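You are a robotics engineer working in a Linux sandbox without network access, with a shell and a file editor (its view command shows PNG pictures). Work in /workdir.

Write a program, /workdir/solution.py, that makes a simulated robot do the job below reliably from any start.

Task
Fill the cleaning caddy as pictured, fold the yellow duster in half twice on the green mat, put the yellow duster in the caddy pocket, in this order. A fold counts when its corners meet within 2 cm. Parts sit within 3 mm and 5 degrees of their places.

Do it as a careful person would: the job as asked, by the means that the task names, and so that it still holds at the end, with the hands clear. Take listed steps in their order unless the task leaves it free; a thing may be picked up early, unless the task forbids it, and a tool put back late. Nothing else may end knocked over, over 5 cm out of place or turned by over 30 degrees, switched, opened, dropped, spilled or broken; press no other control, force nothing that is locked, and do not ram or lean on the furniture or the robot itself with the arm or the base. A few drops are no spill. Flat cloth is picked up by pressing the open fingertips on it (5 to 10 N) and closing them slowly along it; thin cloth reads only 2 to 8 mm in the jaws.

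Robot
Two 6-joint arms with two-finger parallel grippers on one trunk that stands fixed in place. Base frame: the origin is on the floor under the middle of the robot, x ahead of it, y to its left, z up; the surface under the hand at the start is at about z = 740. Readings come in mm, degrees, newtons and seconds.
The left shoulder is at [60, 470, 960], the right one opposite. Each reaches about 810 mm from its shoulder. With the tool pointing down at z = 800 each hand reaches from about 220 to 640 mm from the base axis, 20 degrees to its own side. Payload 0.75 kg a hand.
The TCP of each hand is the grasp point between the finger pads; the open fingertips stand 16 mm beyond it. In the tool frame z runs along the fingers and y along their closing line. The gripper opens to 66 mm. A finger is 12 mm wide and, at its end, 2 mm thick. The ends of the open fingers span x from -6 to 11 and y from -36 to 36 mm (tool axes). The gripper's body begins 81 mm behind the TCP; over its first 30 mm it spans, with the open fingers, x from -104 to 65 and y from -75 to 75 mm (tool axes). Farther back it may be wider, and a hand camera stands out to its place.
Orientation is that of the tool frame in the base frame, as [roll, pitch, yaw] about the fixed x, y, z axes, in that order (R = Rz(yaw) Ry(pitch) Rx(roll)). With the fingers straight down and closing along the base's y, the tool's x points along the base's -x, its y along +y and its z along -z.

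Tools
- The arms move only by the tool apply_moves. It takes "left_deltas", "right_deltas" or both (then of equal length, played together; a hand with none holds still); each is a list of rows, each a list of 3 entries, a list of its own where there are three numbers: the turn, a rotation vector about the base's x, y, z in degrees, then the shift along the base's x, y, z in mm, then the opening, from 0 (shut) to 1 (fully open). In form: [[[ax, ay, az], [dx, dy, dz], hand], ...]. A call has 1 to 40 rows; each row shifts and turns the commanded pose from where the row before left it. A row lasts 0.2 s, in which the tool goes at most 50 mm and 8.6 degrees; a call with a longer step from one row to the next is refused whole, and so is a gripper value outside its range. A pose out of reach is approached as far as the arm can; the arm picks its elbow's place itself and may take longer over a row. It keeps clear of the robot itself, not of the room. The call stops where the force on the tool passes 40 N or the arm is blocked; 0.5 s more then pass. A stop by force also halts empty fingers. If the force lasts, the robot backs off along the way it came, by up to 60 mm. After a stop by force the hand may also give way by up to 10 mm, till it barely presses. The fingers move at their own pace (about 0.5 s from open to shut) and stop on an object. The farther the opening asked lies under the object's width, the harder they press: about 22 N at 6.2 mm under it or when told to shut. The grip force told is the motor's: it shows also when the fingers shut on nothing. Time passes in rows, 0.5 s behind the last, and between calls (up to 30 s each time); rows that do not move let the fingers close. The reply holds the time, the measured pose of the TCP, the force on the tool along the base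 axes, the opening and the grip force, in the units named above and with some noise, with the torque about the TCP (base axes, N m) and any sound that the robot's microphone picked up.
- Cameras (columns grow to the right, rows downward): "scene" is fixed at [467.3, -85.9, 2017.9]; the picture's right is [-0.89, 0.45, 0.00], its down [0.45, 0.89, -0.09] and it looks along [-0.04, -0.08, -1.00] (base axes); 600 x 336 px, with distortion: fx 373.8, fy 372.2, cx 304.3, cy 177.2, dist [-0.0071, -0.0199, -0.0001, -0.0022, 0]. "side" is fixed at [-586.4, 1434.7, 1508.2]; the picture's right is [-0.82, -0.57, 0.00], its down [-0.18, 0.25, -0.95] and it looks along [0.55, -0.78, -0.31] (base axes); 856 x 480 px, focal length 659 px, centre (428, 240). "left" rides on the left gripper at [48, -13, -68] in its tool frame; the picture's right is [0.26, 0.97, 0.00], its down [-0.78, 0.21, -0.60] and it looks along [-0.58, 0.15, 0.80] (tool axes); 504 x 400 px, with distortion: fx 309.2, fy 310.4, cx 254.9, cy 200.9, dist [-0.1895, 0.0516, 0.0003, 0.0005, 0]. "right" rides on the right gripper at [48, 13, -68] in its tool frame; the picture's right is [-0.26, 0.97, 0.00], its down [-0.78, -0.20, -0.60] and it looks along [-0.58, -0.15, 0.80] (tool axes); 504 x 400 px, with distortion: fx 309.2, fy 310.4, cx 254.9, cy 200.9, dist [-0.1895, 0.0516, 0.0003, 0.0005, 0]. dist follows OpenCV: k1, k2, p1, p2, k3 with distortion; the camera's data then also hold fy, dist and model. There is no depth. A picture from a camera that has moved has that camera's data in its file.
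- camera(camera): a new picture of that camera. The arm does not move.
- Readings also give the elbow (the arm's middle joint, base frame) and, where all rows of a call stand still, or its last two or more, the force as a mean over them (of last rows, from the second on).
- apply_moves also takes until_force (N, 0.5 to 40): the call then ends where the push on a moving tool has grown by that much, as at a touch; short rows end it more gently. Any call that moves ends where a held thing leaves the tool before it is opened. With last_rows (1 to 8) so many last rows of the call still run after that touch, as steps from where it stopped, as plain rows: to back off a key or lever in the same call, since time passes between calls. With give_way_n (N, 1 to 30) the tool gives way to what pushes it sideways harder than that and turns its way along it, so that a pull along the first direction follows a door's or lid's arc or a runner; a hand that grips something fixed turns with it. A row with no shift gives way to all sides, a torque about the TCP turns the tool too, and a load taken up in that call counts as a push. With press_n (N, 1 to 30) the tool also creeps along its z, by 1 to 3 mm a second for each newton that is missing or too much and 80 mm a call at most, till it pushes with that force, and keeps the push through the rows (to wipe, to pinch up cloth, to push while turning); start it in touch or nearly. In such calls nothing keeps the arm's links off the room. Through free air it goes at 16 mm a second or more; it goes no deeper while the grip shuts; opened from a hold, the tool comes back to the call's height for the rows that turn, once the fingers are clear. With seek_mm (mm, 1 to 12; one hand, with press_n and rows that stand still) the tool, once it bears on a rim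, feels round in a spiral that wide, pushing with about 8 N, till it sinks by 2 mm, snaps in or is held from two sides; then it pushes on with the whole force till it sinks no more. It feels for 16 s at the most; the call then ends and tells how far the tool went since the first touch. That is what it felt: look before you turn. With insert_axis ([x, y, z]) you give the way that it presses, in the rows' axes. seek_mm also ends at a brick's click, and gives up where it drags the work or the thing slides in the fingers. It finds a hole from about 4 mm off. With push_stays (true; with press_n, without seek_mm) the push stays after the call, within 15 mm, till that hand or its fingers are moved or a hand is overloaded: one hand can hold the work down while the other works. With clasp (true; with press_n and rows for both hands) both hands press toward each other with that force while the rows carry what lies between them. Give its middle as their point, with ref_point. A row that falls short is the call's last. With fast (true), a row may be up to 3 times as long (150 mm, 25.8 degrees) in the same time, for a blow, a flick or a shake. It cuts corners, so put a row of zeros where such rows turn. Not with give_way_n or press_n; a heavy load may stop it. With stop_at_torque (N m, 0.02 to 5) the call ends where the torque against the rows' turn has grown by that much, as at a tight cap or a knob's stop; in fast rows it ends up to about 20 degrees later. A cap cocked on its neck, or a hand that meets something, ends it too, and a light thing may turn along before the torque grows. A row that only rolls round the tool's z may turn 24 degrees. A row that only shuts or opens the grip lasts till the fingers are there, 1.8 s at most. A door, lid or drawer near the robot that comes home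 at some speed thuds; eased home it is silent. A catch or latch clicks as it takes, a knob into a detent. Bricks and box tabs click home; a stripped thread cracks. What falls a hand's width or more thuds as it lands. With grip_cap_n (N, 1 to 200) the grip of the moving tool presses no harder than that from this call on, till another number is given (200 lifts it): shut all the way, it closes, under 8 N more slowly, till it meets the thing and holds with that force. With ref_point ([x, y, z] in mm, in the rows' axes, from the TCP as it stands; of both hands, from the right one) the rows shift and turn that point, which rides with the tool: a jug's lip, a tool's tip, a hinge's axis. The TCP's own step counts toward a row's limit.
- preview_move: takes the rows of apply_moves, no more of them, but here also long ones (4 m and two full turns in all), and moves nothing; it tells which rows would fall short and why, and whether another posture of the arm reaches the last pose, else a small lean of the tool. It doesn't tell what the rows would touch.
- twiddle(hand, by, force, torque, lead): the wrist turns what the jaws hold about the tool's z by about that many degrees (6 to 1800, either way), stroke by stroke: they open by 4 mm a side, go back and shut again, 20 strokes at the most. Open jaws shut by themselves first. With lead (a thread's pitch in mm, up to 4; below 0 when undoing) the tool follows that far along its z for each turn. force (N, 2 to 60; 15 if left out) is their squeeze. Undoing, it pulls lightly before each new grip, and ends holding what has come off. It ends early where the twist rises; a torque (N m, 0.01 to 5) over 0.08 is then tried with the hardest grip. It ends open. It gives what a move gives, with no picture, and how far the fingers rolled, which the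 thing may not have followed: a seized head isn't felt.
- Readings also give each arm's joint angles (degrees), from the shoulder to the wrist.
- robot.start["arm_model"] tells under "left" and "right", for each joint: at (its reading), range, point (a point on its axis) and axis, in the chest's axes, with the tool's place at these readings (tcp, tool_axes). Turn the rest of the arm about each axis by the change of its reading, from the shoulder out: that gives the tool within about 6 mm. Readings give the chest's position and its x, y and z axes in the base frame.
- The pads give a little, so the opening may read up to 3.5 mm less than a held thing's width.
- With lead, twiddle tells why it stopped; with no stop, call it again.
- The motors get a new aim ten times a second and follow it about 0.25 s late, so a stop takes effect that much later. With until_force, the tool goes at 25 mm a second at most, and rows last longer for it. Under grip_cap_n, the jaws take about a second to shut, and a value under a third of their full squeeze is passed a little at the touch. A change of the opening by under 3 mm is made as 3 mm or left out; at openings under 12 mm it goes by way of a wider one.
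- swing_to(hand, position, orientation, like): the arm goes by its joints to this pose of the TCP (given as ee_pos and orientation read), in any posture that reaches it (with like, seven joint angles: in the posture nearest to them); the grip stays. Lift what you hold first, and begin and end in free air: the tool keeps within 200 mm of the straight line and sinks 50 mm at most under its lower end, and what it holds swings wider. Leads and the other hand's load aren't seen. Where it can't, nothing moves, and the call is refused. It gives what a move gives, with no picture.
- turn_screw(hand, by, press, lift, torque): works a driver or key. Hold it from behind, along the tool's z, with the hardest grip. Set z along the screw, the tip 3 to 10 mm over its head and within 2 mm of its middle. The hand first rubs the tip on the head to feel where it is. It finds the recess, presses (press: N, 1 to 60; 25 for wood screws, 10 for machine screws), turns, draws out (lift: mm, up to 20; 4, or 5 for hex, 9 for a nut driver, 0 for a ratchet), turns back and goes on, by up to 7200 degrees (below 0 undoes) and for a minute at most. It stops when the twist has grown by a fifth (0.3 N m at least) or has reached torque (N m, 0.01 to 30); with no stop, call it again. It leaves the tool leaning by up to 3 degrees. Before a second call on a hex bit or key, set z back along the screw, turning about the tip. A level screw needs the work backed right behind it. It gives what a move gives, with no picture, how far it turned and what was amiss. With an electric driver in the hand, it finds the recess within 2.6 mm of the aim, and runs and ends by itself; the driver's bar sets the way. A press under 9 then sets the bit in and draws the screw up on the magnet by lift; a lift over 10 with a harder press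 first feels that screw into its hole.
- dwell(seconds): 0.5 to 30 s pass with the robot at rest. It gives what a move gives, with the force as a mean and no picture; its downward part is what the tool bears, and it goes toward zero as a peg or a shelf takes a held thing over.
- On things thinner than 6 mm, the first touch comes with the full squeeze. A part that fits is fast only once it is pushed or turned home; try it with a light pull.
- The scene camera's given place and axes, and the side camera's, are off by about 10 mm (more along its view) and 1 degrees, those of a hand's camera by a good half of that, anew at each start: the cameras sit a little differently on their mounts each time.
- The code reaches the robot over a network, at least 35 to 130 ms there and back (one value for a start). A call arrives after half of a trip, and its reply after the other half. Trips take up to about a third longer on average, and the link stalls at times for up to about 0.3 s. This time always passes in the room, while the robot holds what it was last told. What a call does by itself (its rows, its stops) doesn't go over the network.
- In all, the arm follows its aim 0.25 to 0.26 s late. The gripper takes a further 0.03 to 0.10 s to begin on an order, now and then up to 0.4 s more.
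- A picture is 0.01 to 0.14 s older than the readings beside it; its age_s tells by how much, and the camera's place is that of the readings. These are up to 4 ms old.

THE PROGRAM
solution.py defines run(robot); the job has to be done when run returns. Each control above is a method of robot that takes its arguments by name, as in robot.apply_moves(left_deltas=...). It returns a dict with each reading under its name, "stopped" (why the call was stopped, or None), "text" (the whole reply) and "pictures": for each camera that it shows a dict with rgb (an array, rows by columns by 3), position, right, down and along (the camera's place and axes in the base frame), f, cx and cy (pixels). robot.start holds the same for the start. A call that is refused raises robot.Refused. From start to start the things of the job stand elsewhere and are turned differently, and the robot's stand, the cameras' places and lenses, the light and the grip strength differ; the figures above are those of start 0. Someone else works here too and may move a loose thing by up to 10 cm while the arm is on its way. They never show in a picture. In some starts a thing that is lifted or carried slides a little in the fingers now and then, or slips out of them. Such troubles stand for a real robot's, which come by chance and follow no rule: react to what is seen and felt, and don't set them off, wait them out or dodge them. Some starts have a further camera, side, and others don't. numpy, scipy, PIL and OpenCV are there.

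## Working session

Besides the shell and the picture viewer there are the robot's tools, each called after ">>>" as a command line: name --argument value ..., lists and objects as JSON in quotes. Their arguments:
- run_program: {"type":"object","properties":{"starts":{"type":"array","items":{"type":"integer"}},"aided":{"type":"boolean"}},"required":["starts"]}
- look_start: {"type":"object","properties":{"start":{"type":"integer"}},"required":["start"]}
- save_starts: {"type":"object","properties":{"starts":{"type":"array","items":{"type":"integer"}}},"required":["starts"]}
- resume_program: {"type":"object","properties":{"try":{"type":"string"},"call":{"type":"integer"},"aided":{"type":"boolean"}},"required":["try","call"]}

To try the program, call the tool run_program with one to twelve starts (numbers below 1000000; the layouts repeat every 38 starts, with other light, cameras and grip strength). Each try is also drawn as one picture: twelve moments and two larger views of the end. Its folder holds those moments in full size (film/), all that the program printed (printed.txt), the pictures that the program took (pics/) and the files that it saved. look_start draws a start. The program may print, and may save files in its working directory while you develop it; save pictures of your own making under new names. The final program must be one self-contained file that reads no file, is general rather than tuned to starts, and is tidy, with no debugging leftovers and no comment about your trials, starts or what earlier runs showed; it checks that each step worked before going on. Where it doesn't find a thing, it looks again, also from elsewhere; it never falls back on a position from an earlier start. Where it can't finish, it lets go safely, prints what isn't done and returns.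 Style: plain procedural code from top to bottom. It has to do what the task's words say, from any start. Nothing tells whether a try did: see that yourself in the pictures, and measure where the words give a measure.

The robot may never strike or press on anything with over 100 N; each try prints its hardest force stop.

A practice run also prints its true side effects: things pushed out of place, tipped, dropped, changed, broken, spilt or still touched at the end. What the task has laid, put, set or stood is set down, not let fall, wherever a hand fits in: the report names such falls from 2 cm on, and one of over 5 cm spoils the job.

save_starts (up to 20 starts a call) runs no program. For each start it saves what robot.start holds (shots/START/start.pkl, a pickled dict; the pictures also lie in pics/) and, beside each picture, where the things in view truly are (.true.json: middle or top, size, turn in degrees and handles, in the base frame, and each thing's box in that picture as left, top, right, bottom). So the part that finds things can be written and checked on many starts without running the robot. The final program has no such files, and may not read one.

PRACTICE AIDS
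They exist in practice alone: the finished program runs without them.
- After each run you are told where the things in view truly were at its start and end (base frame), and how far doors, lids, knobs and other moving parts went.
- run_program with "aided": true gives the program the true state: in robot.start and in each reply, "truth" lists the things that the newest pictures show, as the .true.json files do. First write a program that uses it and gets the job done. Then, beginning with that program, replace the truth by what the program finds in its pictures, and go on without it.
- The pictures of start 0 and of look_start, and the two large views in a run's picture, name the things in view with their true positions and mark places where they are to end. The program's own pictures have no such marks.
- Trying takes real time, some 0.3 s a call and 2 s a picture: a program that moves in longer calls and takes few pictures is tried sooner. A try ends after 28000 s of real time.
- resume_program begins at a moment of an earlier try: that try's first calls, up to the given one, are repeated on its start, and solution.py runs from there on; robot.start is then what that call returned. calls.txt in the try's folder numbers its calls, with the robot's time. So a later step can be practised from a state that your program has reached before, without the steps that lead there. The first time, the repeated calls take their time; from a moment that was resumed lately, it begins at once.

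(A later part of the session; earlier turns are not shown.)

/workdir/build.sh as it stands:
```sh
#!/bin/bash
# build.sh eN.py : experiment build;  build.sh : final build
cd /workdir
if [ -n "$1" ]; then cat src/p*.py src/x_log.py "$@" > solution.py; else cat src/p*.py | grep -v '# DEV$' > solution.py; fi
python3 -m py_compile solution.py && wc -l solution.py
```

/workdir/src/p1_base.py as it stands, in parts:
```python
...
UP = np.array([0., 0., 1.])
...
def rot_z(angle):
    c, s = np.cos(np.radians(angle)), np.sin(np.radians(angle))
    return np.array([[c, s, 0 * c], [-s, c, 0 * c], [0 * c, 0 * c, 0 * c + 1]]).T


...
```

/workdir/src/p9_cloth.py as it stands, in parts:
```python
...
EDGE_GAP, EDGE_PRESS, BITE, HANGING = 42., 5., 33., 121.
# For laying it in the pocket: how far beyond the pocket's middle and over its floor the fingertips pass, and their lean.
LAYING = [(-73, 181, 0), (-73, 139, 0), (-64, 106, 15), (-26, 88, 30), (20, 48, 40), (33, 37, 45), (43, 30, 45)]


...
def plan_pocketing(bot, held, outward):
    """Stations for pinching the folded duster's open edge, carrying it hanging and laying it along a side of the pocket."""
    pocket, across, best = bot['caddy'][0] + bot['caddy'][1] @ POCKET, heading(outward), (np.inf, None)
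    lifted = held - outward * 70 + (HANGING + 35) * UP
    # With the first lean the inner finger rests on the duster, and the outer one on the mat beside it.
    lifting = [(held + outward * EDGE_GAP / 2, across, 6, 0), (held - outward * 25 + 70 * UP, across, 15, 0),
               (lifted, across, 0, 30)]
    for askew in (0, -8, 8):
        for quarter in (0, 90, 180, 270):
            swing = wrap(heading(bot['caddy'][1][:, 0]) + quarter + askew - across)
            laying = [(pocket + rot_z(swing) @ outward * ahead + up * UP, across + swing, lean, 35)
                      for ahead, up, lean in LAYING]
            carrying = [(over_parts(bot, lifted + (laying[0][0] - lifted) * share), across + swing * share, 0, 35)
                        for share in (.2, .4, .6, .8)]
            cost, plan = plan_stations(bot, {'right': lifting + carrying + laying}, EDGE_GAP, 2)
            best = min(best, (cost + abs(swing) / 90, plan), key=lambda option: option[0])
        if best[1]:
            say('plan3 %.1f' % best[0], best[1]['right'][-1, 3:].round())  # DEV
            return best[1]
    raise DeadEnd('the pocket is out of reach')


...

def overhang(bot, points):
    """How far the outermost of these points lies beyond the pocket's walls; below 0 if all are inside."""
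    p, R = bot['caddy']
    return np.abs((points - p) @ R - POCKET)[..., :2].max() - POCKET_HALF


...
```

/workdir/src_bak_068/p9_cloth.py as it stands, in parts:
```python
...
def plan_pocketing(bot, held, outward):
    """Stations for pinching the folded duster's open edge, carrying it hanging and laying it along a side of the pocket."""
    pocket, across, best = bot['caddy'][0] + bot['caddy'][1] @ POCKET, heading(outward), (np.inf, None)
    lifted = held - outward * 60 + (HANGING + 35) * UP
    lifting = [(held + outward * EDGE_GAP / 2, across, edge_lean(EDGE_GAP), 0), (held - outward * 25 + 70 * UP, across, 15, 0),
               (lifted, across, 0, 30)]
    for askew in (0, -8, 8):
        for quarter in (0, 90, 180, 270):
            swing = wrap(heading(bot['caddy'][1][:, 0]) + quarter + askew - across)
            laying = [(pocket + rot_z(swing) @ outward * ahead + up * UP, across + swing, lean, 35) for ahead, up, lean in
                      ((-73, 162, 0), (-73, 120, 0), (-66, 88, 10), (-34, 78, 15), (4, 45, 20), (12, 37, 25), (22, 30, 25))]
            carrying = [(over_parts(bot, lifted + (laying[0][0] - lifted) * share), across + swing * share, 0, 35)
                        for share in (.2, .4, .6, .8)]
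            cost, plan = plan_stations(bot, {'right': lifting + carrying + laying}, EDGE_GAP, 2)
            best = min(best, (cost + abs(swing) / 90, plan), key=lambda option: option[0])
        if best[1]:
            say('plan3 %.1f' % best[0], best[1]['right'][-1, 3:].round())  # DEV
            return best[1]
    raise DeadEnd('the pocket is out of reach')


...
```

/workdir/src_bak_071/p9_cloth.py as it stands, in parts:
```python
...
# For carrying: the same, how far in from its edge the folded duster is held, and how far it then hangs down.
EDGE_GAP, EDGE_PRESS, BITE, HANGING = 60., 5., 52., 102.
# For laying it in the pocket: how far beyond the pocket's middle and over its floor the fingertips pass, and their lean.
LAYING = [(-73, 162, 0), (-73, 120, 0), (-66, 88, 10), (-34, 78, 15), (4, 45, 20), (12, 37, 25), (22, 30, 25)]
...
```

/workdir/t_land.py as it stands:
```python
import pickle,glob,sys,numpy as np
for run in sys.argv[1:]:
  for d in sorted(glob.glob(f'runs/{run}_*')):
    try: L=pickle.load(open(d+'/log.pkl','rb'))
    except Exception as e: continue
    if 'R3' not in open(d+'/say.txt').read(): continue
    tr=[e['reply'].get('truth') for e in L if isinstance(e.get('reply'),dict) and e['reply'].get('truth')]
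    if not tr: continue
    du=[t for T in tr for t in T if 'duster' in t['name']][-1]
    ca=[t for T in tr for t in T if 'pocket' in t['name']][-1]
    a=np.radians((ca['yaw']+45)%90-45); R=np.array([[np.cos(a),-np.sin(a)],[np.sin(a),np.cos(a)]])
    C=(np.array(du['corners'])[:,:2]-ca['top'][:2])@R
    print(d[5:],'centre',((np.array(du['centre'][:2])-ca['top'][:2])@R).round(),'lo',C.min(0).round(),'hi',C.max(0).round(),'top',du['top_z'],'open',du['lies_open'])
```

```bash
cd /workdir; for d in runs/072_*; do echo -n "${d##*start} "; grep -h 'cfg\|max\|under\|hang\|TROUBLE\|plan3' $d/say.txt | sed 's/^\[[^]]*\] //;s/ overhang/ oh/' | grep -v '^R pairs' | tr -s ' ' | tr '\n' ';' | cut -c1-420; echo; done | grep -v '^$' | sort -k3,3; python3 t_land.py 072
```

```text
1013 cfg 0;R [ 9 12 8] [-2 -3 -8] z749 max 13 oh 270;plan3 1.5 [94. 45. 0. 0.];under 0.21 [ 1. 76. 71. 46.] 3.0;hang [-135. 16. 15. -16.] 3.0;pre [-18 10 16] [ 82 105 100] z762 max 106;R3 [-14 11 17] [ 82 105 100] z750 max 106;R [-14 11 17] [ 82 105 100] z750 max 106 oh -5;
1026 cfg 0;R [5 9 1] [-13 -4 -7] z753 max 15 oh 388;plan3 1.6 [88. 45. 0. 0.];under 1.00 [ 77. 112. 107. 84.] 3.6;hang [ 4. 34. 35. -0.] 3.6;pre [ 7 15 16] [-31 -8 -12] z796 max 39;R3 [19 34 29] [-21 -13 -15] z757 max 37;R [19 34 29] [-21 -13 -15] z757 max 37 oh -9;
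1030 cfg 0;R [ 6 10 6] [-3 1 -5] z749 max 11 oh 269;plan3 1.5 [100. 45. 0. 0.];under 0.74 [ 73. 105. 108. 72.] 6.8;hang [ 7. 27. 29. 12.] 6.8;pre [ 2 10 11] [-19 -20 -28] z788 max 51;R3 [13 17 15] [-17 -16 -19] z754 max 25;R [13 17 15] [-17 -16 -19] z754 max 25 oh -10;
1032 cfg 0;R [ 6 10 4] [ 2 12 3] z750 max 15 oh 263;plan3 1.4 [100. 45. 0. 0.];under 0.41 [ 1. 106. 93. 80.] 4.6;hang [-117. 29. 24. 12.] 4.6;pre [61 81 74] [-32 -34 -50] z802 max 105;R3 [73 85 77] [-27 -29 -33] z752 max 90;R [73 85 77] [-27 -29 -33] z752 max 90 oh -11;
154 cfg 0;R [ 7 12 7] [-3 -2 -4] z749 max 13 oh 273;plan3 1.6 [97. 45. 0. 0.];under 1.00 [70. 79. 75. 72.] 3.5;hang [ 3. 26. 18. 9.] 3.3;pre [-2 2 4] [-4 -1 -1] z758 max 6;R3 [ 8 13 12] [-9 -6 -6] z751 max 14;R [ 8 13 12] [-9 -6 -6] z751 max 14 oh -10;
170 cfg 0;R [10 14 7] [-9 -3 -5] z749 max 14 oh 203;plan3 1.6 [97. 45. 0. 0.];under 0.20 [ 1. 96. 75. 52.] 3.1;hang [-149. 32. 18. -7.] 3.1;pre [35 84 86] [-53 -50 -51] z768 max 102;R3 [ 43 111 109] [-49 -55 -54] z751 max 124;R [ 43 111 109] [-49 -55 -54] z751 max 124 oh 6;
1020 cfg 1;R [ 6 11 3] [-5 2 -1] z749 max 11 oh 272;plan3 1.4 [111. 45. 0. 0.];under 1.00 [ 62. 102. 81. 57.] 3.5;hang [ 5. 32. 13. -13.] 3.5;pre [-6 2 8] [-22 -7 -1] z779 max 39;R3 [-4 5 3] [-22 -1 0] z750 max 24;R [-4 5 3] [-22 -1 0] z750 max 24 oh -17;
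1028 cfg 1;R [4 9 4] [3 9 2] z749 max 13 oh 271;plan3 1.6 [97. 45. 0. 0.];under 0.25 [ 1. 99. 90. 76.] 7.3;hang [-125. 27. 25. 10.] 7.3;pre [72 83 79] [-36 -34 -46] z784 max 99;R3 [78 84 79] [-39 -33 -38] z751 max 91;R [78 84 79] [-39 -33 -38] z751 max 91 oh -3;
1029 cfg 1;R [ 7 13 4] [-5 -5 -7] z749 max 15 oh 321;plan3 1.5 [103. 45. 0. 0.];under 1.00 [80. 98. 78. 83.] 3.7;hang [12. 28. 16. 19.] 3.7;pre [-3 7 11] [-6 -7 -7] z769 max 17;R3 [11 25 21] [-12 -13 -13] z754 max 28;R [11 25 21] [-12 -13 -13] z754 max 28 oh -12;
1057 cfg 1;R [ 6 10 3] [-3 1 -2] z749 max 11 oh 332;plan3 1.7 [96. 40. 0. 0.];under 1.00 [ 76. 107. 98. 90.] 3.8;hang [10. 32. 27. 19.] 3.8;pre [-7 -4 5] [-2 6 3] z780 max 25;R3 [-4 1 4] [0 6 5] z752 max 10;R [-4 1 4] [0 6 5] z752 max 10 oh -14;
168 cfg 1;R [ 8 13 6] [-5 2 -2] z749 max 13 oh 370;plan3 5.1 [93. 25. 27. 0.];under 0.95 [ 78. 107. 97. 79.] 3.4;hang [-4. 13. 6. -2.] 3.1;pre [-2 15 20] [ -4 -5 -14] z778 max 37;R3 [10 21 22] [-2 -3 -3] z750 max 23;R [10 21 22] [-2 -3 -3] z750 max 23 oh 10;
9 cfg 1;R [ 5 11 5] [-9 -5 -5] z749 max 12 oh 323;plan3 2.6 [100. 40. 6. 0.];under 0.00 [ 1. 95. 90. 82.] 7.0;hang [-139. 19. 13. 4.] 7.0;pre [-12 0 -9] [103 114 116] z766 max 117;R3 [-7 3 -3] [107 118 122] z750 max 122;R [-7 3 -3] [107 118 122] z750 max 122 oh -10;
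072_start1013 centre [ 4. -7.] lo [-76. -74.] hi [51. 76.] top 803.0 open 0.25
072_start1020 centre [3. 2.] lo [-72. -67.] hi [74. 74.] top 773.0 open 0.27
072_start1026 centre [6. 7.] lo [-68. -63.] hi [72. 77.] top 776.0 open 0.27
072_start1028 centre [ 2. -1.] lo [-88. -80.] hi [64. 84.] top 778.0 open 0.27
072_start1029 centre [4. 7.] lo [-68. -64.] hi [69. 79.] top 773.0 open 0.27
072_start1030 centre [1. 9.] lo [-77. -60.] hi [64. 80.] top 770.0 open 0.28
072_start1032 centre [3. 4.] lo [-83. -70.] hi [53. 84.] top 780.0 open 0.26
072_start1057 centre [3. 2.] lo [-71. -64.] hi [65. 75.] top 777.0 open 0.25
072_start154 centre [-6.  2.] lo [-86. -70.] hi [66. 75.] top 771.0 open 0.27
072_start168 centre [15.  8.] lo [-57. -74.] hi [93. 88.] top 781.0 open 0.24
072_start170 centre [-3. -4.] lo [-94. -76.] hi [67. 85.] top 800.0 open 0.28
072_start9 centre [ 8. -1.] lo [-74. -66.] hi [67. 81.] top 797.0 open 0.25
```

```bash
cd /workdir && cp src_bak_065/p9_cloth.py src/p9_cloth.py && python3 - <<'E'
s=open('src/p9_cloth.py').read()
old="""            laying = [(pocket + rot_z(swing) @ outward * ahead + up * UP, across + swing, lean, 35) for ahead, up, lean in
                      ((-73, 162, 0), (-73, 120, 0), (-66, 88, 10), (-34, 78, 15), (4, 45, 20), (12, 37, 25), (22, 30, 25))]
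"""
assert old in s
s=s.replace(old,"""            laying = [(pocket + rot_z(swing) @ outward * ahead + up * UP, across + swing, lean, 35)
                      for ahead, up, lean in LAYING]
""")
old="EDGE_GAP, EDGE_PRESS, BITE, HANGING = 60., 5., 52., 102.\n"
assert old in s
s=s.replace(old,old+"""# For laying it in the pocket: how far beyond the pocket's middle and over its floor the fingertips pass, and their lean.
LAYING = [(-73, 162, 0), (-73, 120, 0), (-66, 88, 10), (-34, 78, 15), (4, 45, 20), (12, 37, 25), (22, 30, 25)]
""")
open('src/p9_cloth.py','w').write(s)
E
./build.sh && python3 t_static.py; grep -n -i -w "say\|TAG\|BOT\|log\|TRUTH\|CFG\|DEV\|open\|pickle\|truth\|trial\|debug" solution.py | grep -v '^[0-9]*: *"""\|#' | head -20; grep -n "TRUTH\|CFG\|DEV\|say(" solution.py; for f in src/p*.py; do diff -q $f src_bak_065/$(basename $f); done; diff src/p1_base.py src_bak_065/p1_base.py; head -30 solution.py; sed -n '/^def drop_edge/,/^def overhang/p' solution.py
```

```text
2033 solution.py
dups []
unused top ['run']
undefined top hand
long []
debug []
148:def note_readings(bot, reply):
151:        bot[hand].update(read=inverse(hand, np.array(reply[hand + '_ee_pos']), R), gap=reply[hand + '_opening'],
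153:    bot['stopped'] = reply['stopped']
158:    bot = {'robot': robot, 'gains': {}}
160:        bot[hand] = {'errors': 0 * ERROR_SPREAD, 'grip': 1., 'holds': None, 'load': (), 'width': 0.}
161:    note_readings(bot, robot.start)
163:        anchor(bot, hand)
164:    return bot
174:def anchor(bot, hand):
176:    arm = bot[hand]
181:        note_readings(bot, bot['robot'].swing_to(hand=hand, position=p.tolist(), orientation=angles.tolist(),
183:    except bot['robot'].Refused:
198:def pose(bot, hand):
199:    return true_pose(hand, bot[hand]['read'], bot[hand]['errors'])
202:def joints(bot, hand):
204:    return inverse(hand, *pose(bot, hand))
254:def play(bot, aims, grips=None):
257:    rows, last = {hand: [] for hand in aims}, {hand: bot[hand]['aim'] for hand in aims}
267:                bot[hand]['grip'] = float(np.clip(grips[hand][min(i, len(grips[hand]) - 1)], 0, 1))
268:            rows[hand] += [[*row, bot[hand]['grip']] for row in moves[hand].tolist()]
Files src/p1_base.py and src_bak_065/p1_base.py differ
Files src/p9_cloth.py and src_bak_065/p9_cloth.py differ
243,246c243,245
< def rows_between(hand, q, q_next, count):
<     """The turns and shifts that take the command from one set of joint angles to another in so many rows."""
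<     poses = [forward(hand, between) for between in np.linspace(q, q_next, count + 1)]
<     return np.array([(turn_of(R_next @ R.T), p_next - p) for (p, R), (p_next, R_next) in zip(poses, poses[1:])])
---
> def row_between(hand, q, q_next, grip):
>     (p, R), (p_next, R_next) = forward(hand, q), forward(hand, q_next)
>     return [turn_of(R_next @ R.T).tolist(), (p_next - p).tolist(), float(grip)]
261,265c260,261
<         parts, excess = 0, 2
<         while excess > 1:
<             parts += 1
<             moves = {hand: rows_between(hand, last[hand], goal[hand], parts) for hand in aims}
<             excess = max(np.max(norm(moves[hand]) / [8.2, 47]) for hand in aims)
---
>         whole = [row_between(hand, last[hand], goal[hand], 0) for hand in aims]
>         parts = int(max(1, np.ceil(max(max(norm(spin) / 8, norm(shift) / 46) for spin, shift, _ in whole))))
268,269c264,266
<                 bot[hand]['grip'] = float(np.clip(grips[hand][min(i, len(grips[hand]) - 1)], 0, 1))
<             rows[hand] += [[*row, bot[hand]['grip']] for row in moves[hand].tolist()]
---
>                 bot[hand]['grip'] = grips[hand][min(i, len(grips[hand]) - 1)]
>             between = np.linspace(last[hand], goal[hand], parts + 1)
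>             rows[hand] += [row_between(hand, a, b, bot[hand]['grip']) for a, b in zip(between, between[1:])]
"""Fill the cleaning caddy, fold the duster twice and lay it in the caddy's pocket.

Lengths are in mm and angles in degrees. A pose is a position and a rotation matrix in the base frame.
"""
from functools import cache
from itertools import product

import cv2
import numpy as np
from scipy.spatial import cKDTree
from scipy.spatial.transform import Rotation

# ---------------------------------------------------------------- the robot

HANDS = ('left', 'right')
SHOULDER = {'left': np.array([60., 470., 960.]), 'right': np.array([60., -470., 960.])}
SENSE = {'left': -1, 'right': 1}
UPPER_ARM, FOREARM, WRIST_TO_TCP = np.array([59.55, 0., 300.]), 300., 199.7
JOINT_LOW = np.array([-150., -45., 22., -100., 6., -168.])
JOINT_HIGH = np.array([150., 71.5, 165., 100., 120., 168.])
CAMERA_AT = {'left': np.array([47.3, -12.6, -67.]), 'right': np.array([47.5, 12.6, -68.6])}
CAMERA_TURN = {'left': [-31.155, -23.985, 72.43], 'right': [-25.677, -33.36, 100.8]}
FULL_OPENING = 66.
# The likely size of an arm's errors: its joints (6), its camera's place and turn (3 + 3), its foot's place and lean (3 + 2).
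ERROR_SPREAD = np.array([1., .4, .4, 2.5, 1.5, 2.5, 4, 4, 4, .35, .35, .1, 3.5, 3.5, 1.2, .3, .3])
UP = np.array([0., 0., 1.])
TABLE = 740.


class Trouble(Exception):
def drop_edge(bot, outward):
    """Open the right hand so that its outer finger leaves the duster's edge room to sink down."""
    p, R = pose(bot, 'right')
    follow(bot, {'right': [inverse('right', p + outward * aside, R) for aside in (8, 12, 12)]}, {'right': [.9]})
    move(bot, 'right', *raised('right', p + outward * 12, R, p[2] + 70), 8)


def put_in_pocket(bot, duster):
    """Carry the folded duster by all four layers at the middle of its near edge, so that they stay together."""
    outward = -duster['away']
    held = at_height(edge_point(duster['outline'], duster['corners'][:2].mean(0), -outward, BITE), MAT_TOP + 3)
    plan = plan_pocketing(bot, held, outward)
    poise(bot, plan, EDGE_GAP)
    pinch(bot, plan, EDGE_GAP, EDGE_PRESS, np.r_[-outward * EDGE_GAP / 2, 0, 7, 0, 0])
    check_pinch(bot, 'right', 2)
    guide(bot, plan, slice(2))
    view, beneath = look(bot, 'right'), ground((4, -40), (25, -17), 2., 0) @ rot_z(heading(outward)).T
    if plan['right'][0, 6]:
        beneath = 42 * outward - beneath
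    bare = is_mat(sample(view['rgb'], project(view, at_height(held, MAT_TOP) + beneath))).mean()
    if bare < .15:
        guide(bot, {'right': plan['right'][1::-1] + np.r_[6 * UP - 10 * outward, 0, 0, 0, 0]})
        drop_edge(bot, outward)
        raise Trouble("the duster's lowest layer was not caught")
    guide(bot, plan, slice(1, 8), 10)
    guide(bot, plan, slice(7, None), 7)
    drop_edge(bot, rot_z(plan['right'][-1, 3])[:, 0])


def overhang(bot, points):
```

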